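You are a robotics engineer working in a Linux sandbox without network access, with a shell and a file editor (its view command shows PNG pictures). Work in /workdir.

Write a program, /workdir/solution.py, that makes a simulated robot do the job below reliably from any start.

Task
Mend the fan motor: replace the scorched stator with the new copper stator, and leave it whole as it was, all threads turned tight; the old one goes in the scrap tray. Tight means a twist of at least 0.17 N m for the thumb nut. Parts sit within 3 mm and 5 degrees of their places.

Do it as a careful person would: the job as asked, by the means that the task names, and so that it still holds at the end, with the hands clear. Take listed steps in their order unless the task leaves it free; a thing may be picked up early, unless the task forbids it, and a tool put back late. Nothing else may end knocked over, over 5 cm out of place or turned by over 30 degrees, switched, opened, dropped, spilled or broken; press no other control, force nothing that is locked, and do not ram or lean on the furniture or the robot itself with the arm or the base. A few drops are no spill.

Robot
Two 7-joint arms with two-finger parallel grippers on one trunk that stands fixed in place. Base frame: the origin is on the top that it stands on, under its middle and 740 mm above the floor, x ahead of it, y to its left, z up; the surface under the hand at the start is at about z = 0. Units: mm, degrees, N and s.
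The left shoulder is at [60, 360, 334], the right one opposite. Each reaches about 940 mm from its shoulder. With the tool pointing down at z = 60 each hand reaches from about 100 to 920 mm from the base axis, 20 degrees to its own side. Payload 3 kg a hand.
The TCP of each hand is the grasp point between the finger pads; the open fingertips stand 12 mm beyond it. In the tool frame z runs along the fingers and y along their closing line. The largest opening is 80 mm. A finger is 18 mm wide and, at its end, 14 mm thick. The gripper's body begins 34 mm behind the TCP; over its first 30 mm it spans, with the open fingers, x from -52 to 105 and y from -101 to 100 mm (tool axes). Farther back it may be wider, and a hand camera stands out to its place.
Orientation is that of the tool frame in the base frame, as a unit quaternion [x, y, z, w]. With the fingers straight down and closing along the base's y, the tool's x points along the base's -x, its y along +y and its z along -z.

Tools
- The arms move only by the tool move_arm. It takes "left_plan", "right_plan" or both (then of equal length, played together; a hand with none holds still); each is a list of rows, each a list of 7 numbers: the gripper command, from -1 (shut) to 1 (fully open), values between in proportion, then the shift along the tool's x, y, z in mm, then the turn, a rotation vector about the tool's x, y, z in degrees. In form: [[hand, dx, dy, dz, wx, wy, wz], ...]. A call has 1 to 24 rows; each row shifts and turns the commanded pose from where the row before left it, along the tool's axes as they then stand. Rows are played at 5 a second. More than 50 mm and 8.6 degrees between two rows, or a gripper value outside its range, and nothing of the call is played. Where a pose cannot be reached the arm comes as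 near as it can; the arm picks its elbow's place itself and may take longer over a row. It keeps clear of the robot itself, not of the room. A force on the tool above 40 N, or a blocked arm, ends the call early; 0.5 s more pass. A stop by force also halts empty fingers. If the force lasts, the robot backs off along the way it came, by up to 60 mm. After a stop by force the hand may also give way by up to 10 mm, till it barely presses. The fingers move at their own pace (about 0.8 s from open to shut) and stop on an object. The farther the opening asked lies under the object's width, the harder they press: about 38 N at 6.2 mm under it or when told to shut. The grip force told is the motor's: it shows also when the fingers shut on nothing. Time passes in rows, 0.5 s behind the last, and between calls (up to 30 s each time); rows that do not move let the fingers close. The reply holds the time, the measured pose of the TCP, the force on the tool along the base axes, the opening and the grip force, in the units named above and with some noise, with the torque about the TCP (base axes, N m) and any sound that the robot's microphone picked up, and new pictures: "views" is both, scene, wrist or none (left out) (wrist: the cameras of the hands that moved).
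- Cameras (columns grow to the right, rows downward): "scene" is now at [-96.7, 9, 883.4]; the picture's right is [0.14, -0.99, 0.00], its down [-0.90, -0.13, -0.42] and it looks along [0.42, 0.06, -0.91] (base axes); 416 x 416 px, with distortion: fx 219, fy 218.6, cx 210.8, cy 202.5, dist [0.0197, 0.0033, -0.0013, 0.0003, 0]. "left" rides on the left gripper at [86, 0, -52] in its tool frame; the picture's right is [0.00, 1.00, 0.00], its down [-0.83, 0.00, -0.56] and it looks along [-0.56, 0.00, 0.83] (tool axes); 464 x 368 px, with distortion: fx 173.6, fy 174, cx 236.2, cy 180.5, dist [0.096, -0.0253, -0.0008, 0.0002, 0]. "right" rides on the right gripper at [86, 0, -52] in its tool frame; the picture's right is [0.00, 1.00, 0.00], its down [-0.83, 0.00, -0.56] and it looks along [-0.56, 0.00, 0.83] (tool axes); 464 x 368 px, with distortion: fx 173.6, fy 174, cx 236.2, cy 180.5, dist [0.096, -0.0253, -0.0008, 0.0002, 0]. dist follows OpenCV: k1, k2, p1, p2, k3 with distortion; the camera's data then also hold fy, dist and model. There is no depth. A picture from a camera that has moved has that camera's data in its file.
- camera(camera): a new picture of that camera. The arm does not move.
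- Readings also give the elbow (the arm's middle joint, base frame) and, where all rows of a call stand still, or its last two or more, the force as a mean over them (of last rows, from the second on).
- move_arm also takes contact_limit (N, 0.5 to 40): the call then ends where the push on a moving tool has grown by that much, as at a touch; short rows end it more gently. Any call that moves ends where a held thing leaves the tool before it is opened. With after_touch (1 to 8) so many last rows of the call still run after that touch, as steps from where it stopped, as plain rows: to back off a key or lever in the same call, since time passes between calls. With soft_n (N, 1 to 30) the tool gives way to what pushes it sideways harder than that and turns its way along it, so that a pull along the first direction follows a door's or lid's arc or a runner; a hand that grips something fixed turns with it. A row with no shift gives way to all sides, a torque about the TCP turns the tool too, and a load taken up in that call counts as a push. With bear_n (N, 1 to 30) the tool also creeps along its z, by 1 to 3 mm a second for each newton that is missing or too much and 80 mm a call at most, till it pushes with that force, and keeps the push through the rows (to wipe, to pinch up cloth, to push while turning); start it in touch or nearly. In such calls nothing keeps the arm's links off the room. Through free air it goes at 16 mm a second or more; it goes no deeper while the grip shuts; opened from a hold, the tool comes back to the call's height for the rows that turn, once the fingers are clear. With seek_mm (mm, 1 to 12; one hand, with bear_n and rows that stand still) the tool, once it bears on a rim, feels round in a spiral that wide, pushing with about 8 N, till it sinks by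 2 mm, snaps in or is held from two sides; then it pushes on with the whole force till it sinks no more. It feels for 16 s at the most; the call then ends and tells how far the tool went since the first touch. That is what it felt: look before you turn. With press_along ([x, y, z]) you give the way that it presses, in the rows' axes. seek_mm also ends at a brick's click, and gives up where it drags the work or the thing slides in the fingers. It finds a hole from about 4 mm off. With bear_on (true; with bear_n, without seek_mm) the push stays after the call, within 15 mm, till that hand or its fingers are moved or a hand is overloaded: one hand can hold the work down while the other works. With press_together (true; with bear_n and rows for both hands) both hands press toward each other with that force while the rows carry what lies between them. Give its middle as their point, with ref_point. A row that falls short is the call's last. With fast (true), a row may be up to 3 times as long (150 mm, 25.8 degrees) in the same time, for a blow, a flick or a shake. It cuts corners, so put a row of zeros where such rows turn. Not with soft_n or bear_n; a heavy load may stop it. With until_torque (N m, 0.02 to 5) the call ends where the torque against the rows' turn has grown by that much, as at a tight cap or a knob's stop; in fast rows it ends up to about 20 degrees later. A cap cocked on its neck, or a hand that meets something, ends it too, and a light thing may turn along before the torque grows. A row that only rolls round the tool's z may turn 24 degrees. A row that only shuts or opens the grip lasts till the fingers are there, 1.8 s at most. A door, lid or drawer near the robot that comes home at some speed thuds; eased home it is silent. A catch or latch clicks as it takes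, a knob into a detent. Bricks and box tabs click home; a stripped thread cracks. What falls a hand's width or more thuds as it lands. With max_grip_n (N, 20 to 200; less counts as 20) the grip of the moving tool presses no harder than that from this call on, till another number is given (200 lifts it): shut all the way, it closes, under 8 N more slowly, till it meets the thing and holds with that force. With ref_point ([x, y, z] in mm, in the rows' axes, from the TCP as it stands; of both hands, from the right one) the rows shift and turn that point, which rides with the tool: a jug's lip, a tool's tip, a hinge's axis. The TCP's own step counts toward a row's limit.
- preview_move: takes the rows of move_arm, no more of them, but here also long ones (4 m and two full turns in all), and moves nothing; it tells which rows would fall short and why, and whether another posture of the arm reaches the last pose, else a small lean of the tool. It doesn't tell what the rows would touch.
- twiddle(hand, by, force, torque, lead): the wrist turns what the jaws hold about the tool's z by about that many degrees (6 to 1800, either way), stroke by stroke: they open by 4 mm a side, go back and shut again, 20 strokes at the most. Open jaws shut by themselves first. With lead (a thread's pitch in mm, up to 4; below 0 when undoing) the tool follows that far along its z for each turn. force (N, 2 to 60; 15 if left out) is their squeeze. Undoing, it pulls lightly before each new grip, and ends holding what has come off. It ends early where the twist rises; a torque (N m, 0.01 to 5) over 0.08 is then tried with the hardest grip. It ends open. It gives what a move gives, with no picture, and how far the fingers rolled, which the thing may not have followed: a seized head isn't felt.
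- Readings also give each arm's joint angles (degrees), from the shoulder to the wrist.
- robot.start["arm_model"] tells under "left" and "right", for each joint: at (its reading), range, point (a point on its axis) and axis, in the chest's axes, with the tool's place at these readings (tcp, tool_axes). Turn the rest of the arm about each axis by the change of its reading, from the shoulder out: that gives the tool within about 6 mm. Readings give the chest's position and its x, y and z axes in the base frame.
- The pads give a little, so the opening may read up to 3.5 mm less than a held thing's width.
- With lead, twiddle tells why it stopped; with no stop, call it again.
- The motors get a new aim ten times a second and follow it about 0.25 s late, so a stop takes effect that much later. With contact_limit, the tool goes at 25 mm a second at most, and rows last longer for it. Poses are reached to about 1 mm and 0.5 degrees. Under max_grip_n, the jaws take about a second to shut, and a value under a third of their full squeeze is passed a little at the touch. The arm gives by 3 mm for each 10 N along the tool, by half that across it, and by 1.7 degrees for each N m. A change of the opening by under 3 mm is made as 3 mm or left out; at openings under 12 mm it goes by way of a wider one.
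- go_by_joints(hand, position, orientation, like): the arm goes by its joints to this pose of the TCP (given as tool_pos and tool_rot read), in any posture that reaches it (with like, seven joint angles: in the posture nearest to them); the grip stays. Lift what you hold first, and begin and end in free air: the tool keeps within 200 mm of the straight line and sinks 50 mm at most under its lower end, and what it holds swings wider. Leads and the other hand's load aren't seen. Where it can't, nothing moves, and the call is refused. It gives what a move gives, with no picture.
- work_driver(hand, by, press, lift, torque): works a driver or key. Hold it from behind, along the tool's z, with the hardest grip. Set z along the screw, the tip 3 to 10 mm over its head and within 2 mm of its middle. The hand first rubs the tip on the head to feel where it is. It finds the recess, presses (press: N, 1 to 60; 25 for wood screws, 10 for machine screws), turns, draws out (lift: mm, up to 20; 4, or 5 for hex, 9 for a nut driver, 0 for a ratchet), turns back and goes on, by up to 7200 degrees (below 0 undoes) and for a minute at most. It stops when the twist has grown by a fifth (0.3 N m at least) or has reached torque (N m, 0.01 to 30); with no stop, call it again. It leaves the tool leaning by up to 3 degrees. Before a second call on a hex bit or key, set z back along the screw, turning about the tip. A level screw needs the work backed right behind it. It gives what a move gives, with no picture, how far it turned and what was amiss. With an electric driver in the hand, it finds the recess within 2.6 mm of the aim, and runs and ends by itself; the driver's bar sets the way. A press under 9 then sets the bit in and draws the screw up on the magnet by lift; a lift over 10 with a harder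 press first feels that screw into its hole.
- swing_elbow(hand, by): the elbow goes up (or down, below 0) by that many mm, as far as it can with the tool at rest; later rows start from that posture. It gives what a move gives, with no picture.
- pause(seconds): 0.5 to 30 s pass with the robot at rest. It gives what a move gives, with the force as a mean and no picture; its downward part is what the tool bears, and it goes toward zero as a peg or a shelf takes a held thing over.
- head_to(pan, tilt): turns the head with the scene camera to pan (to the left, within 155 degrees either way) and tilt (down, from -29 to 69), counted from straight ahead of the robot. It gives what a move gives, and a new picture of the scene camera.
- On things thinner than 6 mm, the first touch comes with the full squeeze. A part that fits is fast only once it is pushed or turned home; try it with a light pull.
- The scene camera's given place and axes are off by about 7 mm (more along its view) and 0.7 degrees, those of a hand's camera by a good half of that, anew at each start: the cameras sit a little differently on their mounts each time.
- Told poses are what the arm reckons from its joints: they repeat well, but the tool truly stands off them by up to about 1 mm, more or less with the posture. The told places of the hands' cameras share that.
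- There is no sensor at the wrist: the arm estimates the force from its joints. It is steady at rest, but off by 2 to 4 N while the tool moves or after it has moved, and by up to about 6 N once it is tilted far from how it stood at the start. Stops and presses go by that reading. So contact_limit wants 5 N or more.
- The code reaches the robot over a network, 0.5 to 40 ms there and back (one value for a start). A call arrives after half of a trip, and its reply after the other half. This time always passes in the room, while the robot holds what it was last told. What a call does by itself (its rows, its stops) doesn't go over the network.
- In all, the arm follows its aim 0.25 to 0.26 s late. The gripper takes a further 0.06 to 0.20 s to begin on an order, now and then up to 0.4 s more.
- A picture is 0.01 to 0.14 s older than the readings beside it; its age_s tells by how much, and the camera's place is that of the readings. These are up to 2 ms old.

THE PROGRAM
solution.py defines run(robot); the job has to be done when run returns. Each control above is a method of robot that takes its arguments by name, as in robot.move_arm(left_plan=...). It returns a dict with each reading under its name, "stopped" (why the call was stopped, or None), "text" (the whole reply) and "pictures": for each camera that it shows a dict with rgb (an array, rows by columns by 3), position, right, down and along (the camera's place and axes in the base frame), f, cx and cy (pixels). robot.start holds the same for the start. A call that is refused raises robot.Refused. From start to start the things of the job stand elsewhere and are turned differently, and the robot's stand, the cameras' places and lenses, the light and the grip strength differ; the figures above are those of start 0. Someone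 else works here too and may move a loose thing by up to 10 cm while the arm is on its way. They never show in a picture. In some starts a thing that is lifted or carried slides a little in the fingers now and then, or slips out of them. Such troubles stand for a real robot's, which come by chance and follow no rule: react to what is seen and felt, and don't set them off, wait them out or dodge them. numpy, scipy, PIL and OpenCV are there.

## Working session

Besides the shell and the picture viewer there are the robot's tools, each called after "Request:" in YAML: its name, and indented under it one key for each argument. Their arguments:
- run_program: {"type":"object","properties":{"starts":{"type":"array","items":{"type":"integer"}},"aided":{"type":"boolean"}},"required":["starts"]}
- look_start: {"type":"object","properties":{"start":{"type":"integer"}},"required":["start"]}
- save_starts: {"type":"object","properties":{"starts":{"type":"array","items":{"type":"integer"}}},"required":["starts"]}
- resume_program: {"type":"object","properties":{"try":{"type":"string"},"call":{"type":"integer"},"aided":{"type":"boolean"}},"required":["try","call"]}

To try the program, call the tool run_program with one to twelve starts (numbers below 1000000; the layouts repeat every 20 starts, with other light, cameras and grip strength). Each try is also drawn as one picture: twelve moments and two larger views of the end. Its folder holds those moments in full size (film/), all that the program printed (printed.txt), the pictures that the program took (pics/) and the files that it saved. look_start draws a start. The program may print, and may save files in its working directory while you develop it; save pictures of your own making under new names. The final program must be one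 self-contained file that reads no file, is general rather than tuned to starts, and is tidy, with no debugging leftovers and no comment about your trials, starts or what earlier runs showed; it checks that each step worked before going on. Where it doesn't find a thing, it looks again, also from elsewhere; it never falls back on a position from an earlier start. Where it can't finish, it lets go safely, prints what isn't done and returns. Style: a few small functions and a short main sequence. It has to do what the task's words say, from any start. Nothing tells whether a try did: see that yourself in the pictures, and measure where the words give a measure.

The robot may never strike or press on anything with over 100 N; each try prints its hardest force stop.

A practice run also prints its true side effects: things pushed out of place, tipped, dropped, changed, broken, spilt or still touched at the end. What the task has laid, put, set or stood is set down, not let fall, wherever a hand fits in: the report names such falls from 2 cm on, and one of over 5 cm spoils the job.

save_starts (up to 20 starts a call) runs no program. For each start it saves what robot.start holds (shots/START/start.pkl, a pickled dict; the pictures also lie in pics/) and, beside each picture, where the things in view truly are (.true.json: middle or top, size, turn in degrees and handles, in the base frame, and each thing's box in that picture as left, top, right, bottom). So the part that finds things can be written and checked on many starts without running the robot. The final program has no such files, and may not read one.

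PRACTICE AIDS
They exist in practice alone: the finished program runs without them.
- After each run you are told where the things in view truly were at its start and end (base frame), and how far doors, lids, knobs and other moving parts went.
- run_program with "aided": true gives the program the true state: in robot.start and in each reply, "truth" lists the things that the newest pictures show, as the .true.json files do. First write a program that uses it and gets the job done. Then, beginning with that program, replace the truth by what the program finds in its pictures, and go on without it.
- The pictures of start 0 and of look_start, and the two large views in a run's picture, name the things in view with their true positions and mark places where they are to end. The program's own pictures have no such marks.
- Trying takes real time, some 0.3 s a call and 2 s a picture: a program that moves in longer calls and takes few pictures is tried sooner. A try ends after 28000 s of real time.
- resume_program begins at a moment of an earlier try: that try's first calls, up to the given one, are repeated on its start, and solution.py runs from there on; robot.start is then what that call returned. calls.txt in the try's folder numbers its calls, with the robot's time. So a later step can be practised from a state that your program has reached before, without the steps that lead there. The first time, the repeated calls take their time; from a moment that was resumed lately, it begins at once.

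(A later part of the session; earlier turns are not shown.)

```bash
cd /workdir && ls && wc -l src/*.py && cat src/e_job.py
```

```text
__pycache__
build.sh
dev
good_044.py
pics
runs
shots
solution.py
src
src_v023
src_v028
src_v030
src_v032
src_v034
src_v037
src_v041
src_v042
src_v043
start0
truth.txt
  248 src/a_shapes.py
  337 src/b_vision.py
  199 src/c_hand.py
  384 src/d_bench.py
  564 src/e_job.py
 1732 total


# ------------------------------------------------------------------ taking and putting

HELD = (0.15, 0.15, 5, 0.1, 4, 0.1)  # how far a held part may slide in the fingers
SLIDES = np.mgrid[:1, :1, -14:15.0].reshape(3, -1).T
HEAVIEST = 12.0  # N; more than any one part weighs, and less than the motor
TRIES = 8


def turns(period):
    return [frame(yaw=yaw) for yaw in range(0, 360, period or 15)]


def hover(bench, hand, stance, opening, least):
    """The stance above the given one at which the hand and its load are clear of all that stands below."""
    clear = least_height(bench.heights(12), hand.skin(opening, stance), stance)[0]
    return raised(stance, max(least, clear - stance[2]))


def approach(bench, hand, part, grips, opening, but):
    """Brings the open fingers round a part in one of the grips, following it if it has been moved."""
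    for _ in range(TRIES):
        index, stance = choose(bench, hand, [part.pose @ grip for grip in grips], opening, but)
        hand.grip(opening)
        travel(bench, hand, hover(bench, hand, stance, opening, 50))
        if not look_at(bench, hand, part.root):
            continue
        stance = as_stance(part.pose @ grips[index], stance[3])
        hand.go(raised(stance, 35))
        blocked = hand.feel(stance, step=4.0)
        if look_at(bench, hand, part.root) and not blocked:
            hand.go(as_stance(part.pose @ grips[index], stance[3]))
            return
        hand.feel(raised(hand.aim, 30), step=5.0)
    raise Setback(f"I cannot get at the {part.name}")


def seen_in_hand(view, hand, part, swings=(0,), slides=SLIDES):
    """A part's pose between the fingers, in the hand's frame, as a picture shows it, and how well that fits."""
    poses = [hand.pose @ frame(pitch=swing) @ inv(hand.pose) @ part.pose for swing in swings]
    pose, fit = refine([view], part, best_of(view, part, poses, slides @ hand.pose[:3, :3].T), HELD, hand.pose)
    return inv(hand.pose) @ pose, fit


def shut_on(hand, part, grip, leeway=3.5):
    """Shuts the fingers, and makes sure that they have met the part."""
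    opening = hand.jaws
    hand.grip(0, max_grip_n=200)
    if abs(hand.opening - grip.width) > leeway:
        hand.grip(opening)
        part.lose()
        raise Setback(f"the fingers did not close on the {part.name}")
    hand.hold = grip if abs(hand.opening - grip.width) <= 3.5 else grip._replace(width=hand.opening)


def take_hold(hand, part):
    """Notes that the shut fingers hold a part, which they have squared up, and how it looks there."""
    local = inv(hand.hold.pose)
    local[::2, 3] = (inv(hand.pose) @ part.pose)[::2, 3]
    part.rest_on(hand, local)
    hand.seen = seen_in_hand(hand.view(), hand, part)[0]


def check_hold(hand, part):
    """Takes account of it if a part has slid in the fingers."""
    view, points = hand.view(), skin(part.kind.shape)
    seen, fit = seen_in_hand(view, hand, part)
    blur = 2.6 if part.kind.colour == "brass" else 1.2
    if (fit > max(SEEN, view.fit(part, hand.pose @ hand.seen) + 0.1)
            and np.abs(apply(seen, points) - apply(hand.seen, points)).max() > blur):
        part.local, hand.seen = seen @ inv(hand.seen) @ part.local, seen


def usual_grips(bench, part):
    period = 180 if part.host is bench.motor and part.kind.period else part.kind.period
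    return [turn @ part.kind.grip.pose for turn in turns(period)], min(part.kind.grip.width + 22.0, 80.0)


def take(bench, hand, part):
    approach(bench, employ(bench, hand), part, *usual_grips(bench, part), part.root)
    shut_on(hand, part, part.kind.grip)
    take_hold(hand, part)
    lift_out(bench, hand)


def lift_out(bench, hand):
    """Lifts what a hand holds clear, unless it sticks so fast that the motor comes up with it."""
    start = hand.aim
    hand.go(raised(start, 10), step=8.0)
    if hand.load > HEAVIEST and not leans(start):
        hand.go(start, step=4.0)
        hand.abandon("sticks fast")
    hand.go(hover(bench, hand, hand.aim, hand.opening, 0), step=8.0)


def line_up(bench, hand, part, host, seats):
    """Holds a part right above one of its seats on a host; returns that seat and the hand's stance there."""
    def stance_at(seat):
        return (host.pose if host else np.eye(4)) @ seat @ inv(part.local)

    for _ in range(TRIES):
        index, stance = choose(bench, hand, [stance_at(seat) for seat in seats], hand.opening + 12, host)
        lookout = as_stance(frame(*stance) @ frame(35 * bool(host)), stance[3])
        if clearances(bench, [raised(lookout, 40)], hand.opening, host)[0] < 8:
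            lookout = stance
        lookout[2] = max(hover(bench, hand, place, hand.opening, 15)[2] for place in (lookout, stance))
        travel(bench, hand, lookout)
        if not host or look_at(bench, hand, host):
            if hand.hold is part.kind.grip:
                check_hold(hand, part)
            stance = as_stance(stance_at(seats[index]), stance[3])
            hand.go(np.r_[stance[:2], hand.aim[2], stance[3:]], hover(bench, hand, stance, hand.opening, 15), step=12.0)
            return seats[index], stance
    raise Setback(f"I cannot bring the {part.name} to its place")


def lower(hand, stance, seek):
    """Lowers a held part till it stands, feeling for its hole if it stops short; tells whether it is down."""
    hand.feel(raised(stance, -5))
    if seek and hand.stance[2] > stance[2] + 1.8:
        hand.play([np.zeros(6)] * 4, hand.aim, bear_n=10, seek_mm=4)
        hand.feel(np.r_[hand.aim[:2], stance[2] - 5, hand.aim[3:]])
    return hand.stance[2] < stance[2] + (1.8 if seek else 14)


def put(bench, hand, part, host, seats):
    for _ in range(2):
        seat, stance = line_up(bench, hand, part, host, seats)
        if lower(hand, stance, host in (bench.motor, bench.block)):
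            break
        lift_out(bench, hand)
    else:
        raise Setback(f"the {part.name} does not go into its place")
    part.rest_on(host, seat)
    hand.grip(min(hand.hold.width + 12.0, 80.0))
    hand.go(hover(bench, hand, hand.aim, hand.opening, 45), step=15.0)
    if hand.hold is part.kind.grip:
        look_at(bench, hand, part.root)
    else:
        part.lose()


def best_rest(part, local, width):
    """The most upright pose in which a hand that holds a part like this can put it on the table, if any."""
    for tilt in sorted(range(-180, 181, 3), key=abs):
        pitch = wrap(tilt - np.degrees(np.arctan2(local[0, 2], local[2, 2])))
        if abs(pitch) < LEAN and np.abs(np.subtract(part.kind.tilts, abs(tilt))).min() <= part.kind.sway:
            rest = frame(pitch=pitch) @ local
            rest = part.grounded(frame(*-apply(rest, middle_of(part.kind.shape))) @ rest)
            gap = ground_gap(rest @ inv(local), width)
            if gap >= -0.15 * part.kind.sway:
                return frame(z=max(-gap, 0)) @ rest
    return None


def set_aside(bench, hand, part, hands):
    rest = best_rest(part, part.local, hand.hold.width)
    if rest is None:
        raise Setback(f"I cannot put the {part.name} down as I hold it")
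    for place in free_spots(bench, part.radius + 40 * (hand.hold is not part.kind.grip), hands):
        with suppress(OutOfReach):
            put(bench, hand, part, None, [place @ turn @ rest for turn in turns(0)])
        if part.host is not hand:
            return
    raise Setback(f"I find no place for the {part.name}")


def fetch(bench, hand, part):
    """Gets a part into a hand, by way of the other hand and the table if it lies out of reach."""
    other = bench.other(hand)
    if astray(bench, part):
        if bench.bracket.host is bench.motor and norm((part.middle - bench.motor.middle)[:2]) < 200:
            budge(bench, lambda places: np.minimum(norm(places[:, :2, 3] - part.middle[:2], axis=1), 260)
                  + 3 * np.minimum(spare_room(bench, places), 10))
        part.lose()
        raise Setback(f"I cannot get at the {part.name}")
    if part.host is not hand:
        if hand.ease(part.middle) < min(0, other.ease(part.middle)):
            take(bench, other, part)
            set_aside(bench, other, part, bench.hands)
        take(bench, hand, part)


def set_down(bench, hand):
    """Leaves a hand empty and open."""
    for part in list(hand.riders):
        if hand.hold is ROTOR.grip and not bench.block.riders:
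            put(bench, hand, part, bench.block, [frame(z=2) @ turn for turn in turns(0)])
        else:
            set_aside(bench, hand, part, [hand])
    hand.grip(hand.jaws or min(hand.opening + 12.0, 80.0))


def drag(bench, hand, thing, place, yaws):
    """Takes hold of a big thing, from one of several sides, and draws it over the table to another place."""
    grip, opening = thing.kind.grip, min(thing.kind.grip.width + 16.0, 80.0)
    grips = np.array([frame(yaw=yaw) @ grip.pose for yaw in yaws])
    room = np.min([clearances(bench, [as_stance(pose) for pose in frame(*back) @ place @ grips], opening, thing)
                   for back in np.outer((0, 0.3, 0.6), (thing.pose - place)[:3, 3])], axis=0)
    approach(bench, employ(bench, hand), thing, grips[room >= min(room.max() - 5, 20)], opening, thing)
    shut_on(hand, thing, grip)
    held = inv(hand.pose) @ thing.pose
    goal = as_stance(place @ inv(held), hand.aim[3])
    try:
        hand.go(raised(hand.aim, 6), raised(goal, 6), goal, step=4.0)
    finally:
        thing.local = thing.grounded(frame(*as_stance(hand.pose @ held)[:4]))
    hand.grip(opening)
    hand.go(raised(hand.aim, 45), step=15.0)
    look_at(bench, hand, thing)


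def spare_room(bench, places):
    """How much more room than it needs the hand has at the studs, with the motor at each of the places."""
    studs = apply(places, np.outer(STUDS, (1, 0, 0)))
    tall = distances(bench.heights(but=bench.motor) > 130)
    return np.minimum(tall[cells(studs)] - 110, bench.hand.ease(studs) - 10).min(-1)


def budge(bench, merit):
    """Draws the motor, by its bracket, along a free way to a place of much merit that is not crowded or far off."""
    motor, heights = bench.motor, bench.heights(5, bench.motor)
    bench.home = motor.pose if bench.home is None else bench.home
    start, places = rigid(motor.pose[:3, 3], bench.home[:3, :3]), [motor.pose]
    for way in turns(6):
        places += takewhile(lambda place: heights[cells(apply(place, skin(BASE.shape, 8.0)))].max() < 1,
                            (frame(*length * way[:3, 0]) @ start for length in range(20, 260, 10)))
    spots = np.array(places)[:, :3, 3]
    best = np.argmax(merit(np.array(places)) + np.minimum(distances(heights > 1)[cells(spots)], 130)
                     - 0.2 * norm(spots - spots[0], axis=1))
    if best:
        drag(bench, bench.hand, motor, places[best], [yaw for yaw in range(0, 360, 15) if abs(wrap(yaw, 180)) < 65])


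def make_room(bench):
    """Draws the motor clear if it stands too near something tall for the hand to work at it."""
    employ(bench, bench.hand)
    if spare_room(bench, bench.motor.pose) < 0:
        budge(bench, lambda places: np.minimum(spare_room(bench, places), 60))


def put_back(bench):
    """Draws the motor back to its place, if it had to be moved."""
    def away():
        change = as_stance(inv(bench.home) @ bench.motor.pose)
        return norm(change[:2]) > 35 or abs(wrap(change[3], 180)) > 22

    if bench.home is not None and away():
        budge(bench, lambda places: -3 * np.maximum(norm((places - bench.home)[:, :2, 3], axis=1), 20))
        if away():
            raise Setback("the motor is not back in its place")


# ------------------------------------------------------------------ when a part has fallen

SHIFTS = ((0, 0), (0, 5), (0, 8), (-4, 5), (4, 5), (-4, 8), (4, 8), (-7, 8), (7, 8))  # from a pinch to the hand


def odd_grips(part):
    """All grips on a part as it lies: each with the hand's pose, and a cost for how upright it can then be put down."""
    points = apply(inv(part.pose), part.skin())
    for pinch, lean, shift in product(part.kind.pinches, range(0, 360, 5), SHIFTS):
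        grip = Grip(pinch.pose @ frame(pitch=lean) @ frame(shift[0], 0, shift[1]), pinch.width)
        poses = [pose for pose in part.pose @ np.array(turns(part.kind.period)) @ grip.pose
                 if tilt_of(pose) < LEAN and abs(pose[2, 1]) < 0.65 and ground_gap(pose, grip.width + 14) > 1]
        hand = PALM + fingers(grip.width + 6) + fingers(grip.width + 14)
        if poses and gaps(hand, apply(inv(grip.pose), points)).min() > 2:
            rest = best_rest(part, inv(grip.pose), grip.width)
            for pose in poses * (rest is not None):
                leaning = max(tilt_of(pose), tilt_of(rest @ grip.pose))
                yield grip, pose, tilt_of(rest) + 0.2 * leaning + 0.3 * norm(shift) + 30 * abs(pose[2, 1])


def best_grip(bench, hand, part):
    """The cost, grip and stance that suit a part best as it lies, if there is room for any."""
    options, choices = list(odd_grips(part)), []
    for width in {grip.width for grip, _, _ in options}:
        grips, poses, costs = zip(*(option for option in options if option[0].width == width))
        with suppress(Setback):
            index, stance = choose(bench, hand, poses, width + 14, part, np.array(costs))
            choices.append((costs[index], grips[index], stance))
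    return min(choices, key=lambda choice: choice[0], default=None)


def slide_round(bench, hand, part, grip, stance):
    """Brings the open fingers round a fallen part, along their own direction."""
    before = as_stance(frame(*stance) @ frame(z=25), stance[3])
    hand.grip(grip.width + 14.0)
    travel(bench, hand, hover(bench, hand, before, hand.opening, 10))
    if hand.feel(before, step=4.0) or hand.feel(stance, step=3.0):
        hand.barred.append(stance)
        hand.feel(as_stance(hand.pose @ frame(z=25), stance[3]), step=4.0)
        part.lose()
        raise Setback(f"something is in the way at the {part.name}")
    hand.go(stance)


def turn_up(bench, part):
    """Picks a part up as it lies and puts it in a free place, upright or nearer to it; tells whether it could."""
    hand, small, pose = employ(bench, bench.hand_for(part.middle)), part.kind in (NUT, COLLAR), part.pose
    choice = best_grip(bench, hand, part)
    if small and not choice:  # to get it out of a corner, any pinch will do
        part.local = frame(*part.middle[:2], part.skin()[:, 2].min())
        choice = best_grip(bench, hand, part)
    if not choice:
        part.local = pose
        return False
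    cost, grip, stance = choice
    if cost > 60:  # it will not stand yet, so it is to be put down facing another way
        hand.barred.append(stance)
    slide_round(bench, hand, part, grip, stance)
    shut_on(hand, part, grip, 11 if small else 3.5)
    take_hold(hand, part)
    lift_out(bench, hand)
    if part is bench.rotor and cost < 60 and hand.ease(bench.block.middle) > 0:
        put(bench, hand, part, bench.block, [frame(z=2) @ turn for turn in turns(0)])
    else:
        set_aside(bench, hand, part, [hand])
    return True


def astray(bench, part):
    """Whether a part lies neither in a seat nor upright on the table with room for the usual grip."""
    if part.host:
        return False
    grips, opening = usual_grips(bench, part)
    return (tilt_of(part.pose) > 5 or part.pose[2, 3] + bench.heights(but=part)[cells(part.middle)] > 6
            or clearances(bench, [as_stance(part.pose @ grip) for grip in grips], opening, part).max() < 6)


def check_pushed(bench, place):
    """Looks whether a fall has pushed the big things near it, and notes where those belong that went far."""
    for thing in (bench.motor, bench.block, bench.tray):
        if norm((thing.middle - place)[:2]) < thing.radius + 100 and not thing.lost:
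            before = thing.pose
            inspect(bench, employ(bench, bench.hand_for(thing.middle)), thing, place[2])
            change = as_stance(inv(before) @ thing.pose)
            if thing is not bench.motor and (norm(change[:2]) > 30 or abs(wrap(change[3], 90)) > 18):
                bench.pushed.setdefault(thing, before)


def tidy(bench):
    """Finds what is lost, stands up the fallen parts that a hand gets at, and puts back what they pushed away."""
    for _ in range(TRIES):
        for thing in bench.things:
            if thing.lost:
                find(bench, thing)
        fallen = sorted((part for part in bench.parts if astray(bench, part)), key=lambda part: -part.middle[2])
        if not any(turn_up(bench, part) for part in fallen):
            break
    for thing in [thing for thing in bench.pushed if not thing.riders]:
        home = bench.pushed.pop(thing)
        home = spun(home, 90 * round(as_stance(inv(home) @ thing.pose)[3] / 90))
        drag(bench, bench.hand_for(thing.middle), thing, home, range(0, 360, 90))


def recover(bench):
    """Frees the hands after a setback, and looks what a fall may have done."""
    for hand in sorted(bench.hands, key=lambda hand: hand.aim[2]):
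        set_down(bench, hand)
        park(bench, hand)
    for thing in [thing for thing in bench.things if thing.lost][:1]:
        check_pushed(bench, thing.middle)


def persist(step, bench, *arguments):
    """Tries a step again after a setback, unless there have been too many or the same keeps coming."""
    setbacks = []
    while True:
        try:
            if setbacks:
                recover(bench)
            tidy(bench)
            return step(bench, *arguments)
        except Setback as setback:
            setbacks.append(str(setback))
            if len(setbacks) == 2 * TRIES or setbacks.count(str(setback)) == TRIES / 2:
                raise
            print(f"Trying again: {setback}.")


# ------------------------------------------------------------------ the steps with the loose parts

def stow(bench, part):
    fetch(bench, bench.hand, part)
    set_aside(bench, bench.hand, part, [bench.hand])


def install(bench, part, host, height, period):
    fetch(bench, bench.hand, part)
    put(bench, bench.hand, part, host, [frame(z=height) @ turn for turn in turns(period)])


def scrap(bench, part):
    hand = bench.hand_for(bench.tray.middle)
    fetch(bench, hand, part)
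    put(bench, hand, part, bench.tray, [frame(z=4) @ turn for turn in turns(0)])


def fit_collar(bench):
    """Slides the collar on to the rotor's shaft, if it has come off."""
    if bench.collar.host is not bench.rotor:
        install(bench, bench.collar, bench.motor, 85.0, 180)
    bench.collar.rest_on(bench.rotor, frame(z=59))


# ------------------------------------------------------------------ the thumb nuts

PITCH = 1.0
NUT_CLEAR = 34.0
RESISTS = 0.22  # N m; somewhat more than a tight nut has to hold
MOST_TURNING = 360 * ((NUT_FREE - NUT_SEAT) / PITCH + 3)


def stroke_range(bench, hand, nut_pose):
    """The lowest and highest yaw of the longest free roll of a hand on a nut."""
    place = (nut_pose @ NUT.grip.pose)[:3, 3]
    yaws = hand.easy_yaw(place) + np.arange(-ROLL + 5, ROLL - 4, 5)
    free = clearances(bench, [np.r_[place, yaw, 0, 0] for yaw in yaws], NUT_CLEAR, bench.motor) >= 8
    runs = np.flatnonzero(np.diff(np.r_[0, free, 0])).reshape(-1, 2) - (0, 1)
    if not len(runs) or np.ptp(runs, axis=1).max() < 6:
        raise Setback("there is no room to turn the nut")
    low, high = yaws[runs[np.ptp(runs, axis=1).argmax()]]
    spare = max(0, high - low - 235) / 2
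    return low + spare, high - spare


def reach_nut(bench, nut, end):
    """Brings the open fingers round a nut on its stud, at one end of their stroke; returns both ends."""
    ends = stroke_range(bench, employ(bench, bench.hand), nut.pose)
    grip = frame(yaw=ends[end] - as_stance(nut.pose)[3]) @ NUT.grip.pose
    approach(bench, bench.hand, nut, [grip], NUT_CLEAR, bench.motor)
    return ends


def turn_nut(hand, nut, yaw, **options):
    """Turns a gripped nut along its thread, towards a yaw of the hand."""
    before = hand.aim[3]
    hand.go(hand.aim + (0, 0, PITCH * (yaw - before) / 360, yaw - before, 0, 0), **options)
    height = np.clip(nut.local[2, 3] + PITCH * (hand.stance[3] - before) / 360, NUT_SEAT, NUT_FREE)
    nut.local = frame(*nut.local[:2, 3], height)


def stroke(hand, nut, start, end):
    """Grips a nut anew and turns it, though only a little way against resistance; returns how far."""
    aim, last_bit = np.r_[(nut.pose @ NUT.grip.pose)[:3, 3], start, 0, 0], 10 * np.sign(end - start)
    hand.grip(NUT_CLEAR)
    hand.go(aim)
    shut_on(hand, nut, NUT.grip)
    pulled = hand.stance - aim
    turn_nut(hand, nut, end - last_bit, until_torque=RESISTS)
    turn_nut(hand, nut, hand.aim[3] + last_bit)
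    # The nut draws the hand to where its stud truly is.
    nut.root.local = frame(*0.35 * (pulled + hand.stance - aim)[:2]) @ nut.root.local
    return abs(hand.stance[3] - start)


def comes_free(hand, nut):
    """Tries a gripped nut with a light pull; tells whether it has come away in the fingers."""
    if not hand.go(raised(hand.aim, 5), step=1.5, contact_limit=TOUCH):
        nut.rest_on(None, hand.pose @ inv(NUT.grip.pose))
        take_hold(hand, nut)
    return nut.host is hand


def unscrew(bench, nut):
    hand, turned = bench.hand, 0.0
    low, high = reach_nut(bench, nut, 0)
    while turned < MOST_TURNING:
        turned += max(stroke(hand, nut, low, high), 25)
        if nut.local[2, 3] >= NUT_FREE and comes_free(hand, nut):
            return lift_out(bench, hand)
    hand.grip(NUT_CLEAR)
    raise Setback("the thumb nut does not come off")


def take_off(bench, nut):
    if nut.host is bench.motor:
        make_room(bench)
        unscrew(bench, nut)
    stow(bench, nut)


def start_thread(bench, nut):
    taken = [other.local[0, 3] for other in bench.nuts if other.host is bench.motor]
    hand, tip = bench.hand, frame(next(x for x in STUDS if x not in taken), 0, NUT_FREE)
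    fetch(bench, hand, nut)
    low, high = stroke_range(bench, hand, bench.motor.pose @ tip)
    stance = line_up(bench, hand, nut, bench.motor, [tip @ frame(yaw=high - as_stance(bench.motor.pose)[3])])[1]
    if lower(hand, stance, False):
        nut.rest_on(bench.motor, tip)
        turn_nut(hand, nut, low, bear_n=4)
        if not comes_free(hand, nut):
            hand.grip(NUT_CLEAR)
            return hand.go(raised(hand.aim, 30), step=15.0)
    lift_out(bench, hand)
    raise Setback("the thumb nut does not take on its thread")


def tighten(bench, nut):
    """Turns a nut down till it has resisted hard in several strokes in a row; tells whether it has."""
    hand, turned, signs = bench.hand, 0.0, 0
    low, high = reach_nut(bench, nut, 1)
    while turned < MOST_TURNING and signs < 3:
        went = stroke(hand, nut, high, high - 18 if signs else low)
        turned, loaded = turned + max(went, 25), hand.torque
        hand.grip(NUT_CLEAR)
        signs = signs + 2 if loaded - hand.torque > RESISTS else signs + 1 if went < 15 else 0
    return signs >= 3


def screw_on(bench, nut):
    hand = bench.hand
    make_room(bench)
    if nut.host is not bench.motor:
        start_thread(bench, nut)
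    tight = tighten(bench, nut)
    spot(bench.view(hand, bench.motor), bench.motor)
    height = (inv(bench.motor.pose) @ hand.pose @ seen_in_hand(hand.view(), hand, nut)[0])[2, 3]
    hand.go(raised(hand.aim, 40), step=15.0)
    if height > NUT_SEAT + 3:
        unscrew(bench, nut)
        raise Setback("the thumb nut has not run down its thread")
    if not tight:
        raise Setback("the thumb nut does not get tight")


# ------------------------------------------------------------------ the job

def stand_down(bench, hand):
    """Sets down what a hand still holds, in a free place or else where it is, and parks the hand."""
    with suppress(Setback):
        set_down(bench, hand)
    with suppress(Setback):
        for part in list(hand.riders):
            hand.feel(raised(hand.aim, -part.skin()[:, 2].min()))
            part.lose()
            set_down(bench, hand)
        park(bench, hand)


def run(robot):
    bench = Bench(robot)
    motor, nuts = bench.motor, bench.nuts
    steps = [*(("take a thumb nut off", take_off, nut) for nut in nuts),
             ("take the bracket off", stow, bench.bracket),
             ("stand the rotor in its block", install, bench.rotor, bench.block, 2.0, 0),
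             ("scrap the scorched stator", scrap, bench.old),
             ("fit the new stator", install, bench.new, motor, 27.0, 180),
             ("fit the rotor", install, bench.rotor, motor, 18.0, 0),
             ("fit the collar", fit_collar),
             ("fit the bracket", install, bench.bracket, motor, 58.8, 180),
             *(("screw a thumb nut on tight", screw_on, nut) for nut in nuts),
             ("put the motor back in its place", put_back)]
    try:
        survey(bench)
        while steps:
            persist(steps[0][1], bench, *steps[0][2:])
            del steps[0]
    except Setback as setback:
        print(f"Giving up: {setback}. Not done: {'; '.join(step[0] for step in steps)}.")
    for hand in sorted(bench.hands, key=lambda hand: hand.aim[2]):
        stand_down(bench, hand)
```

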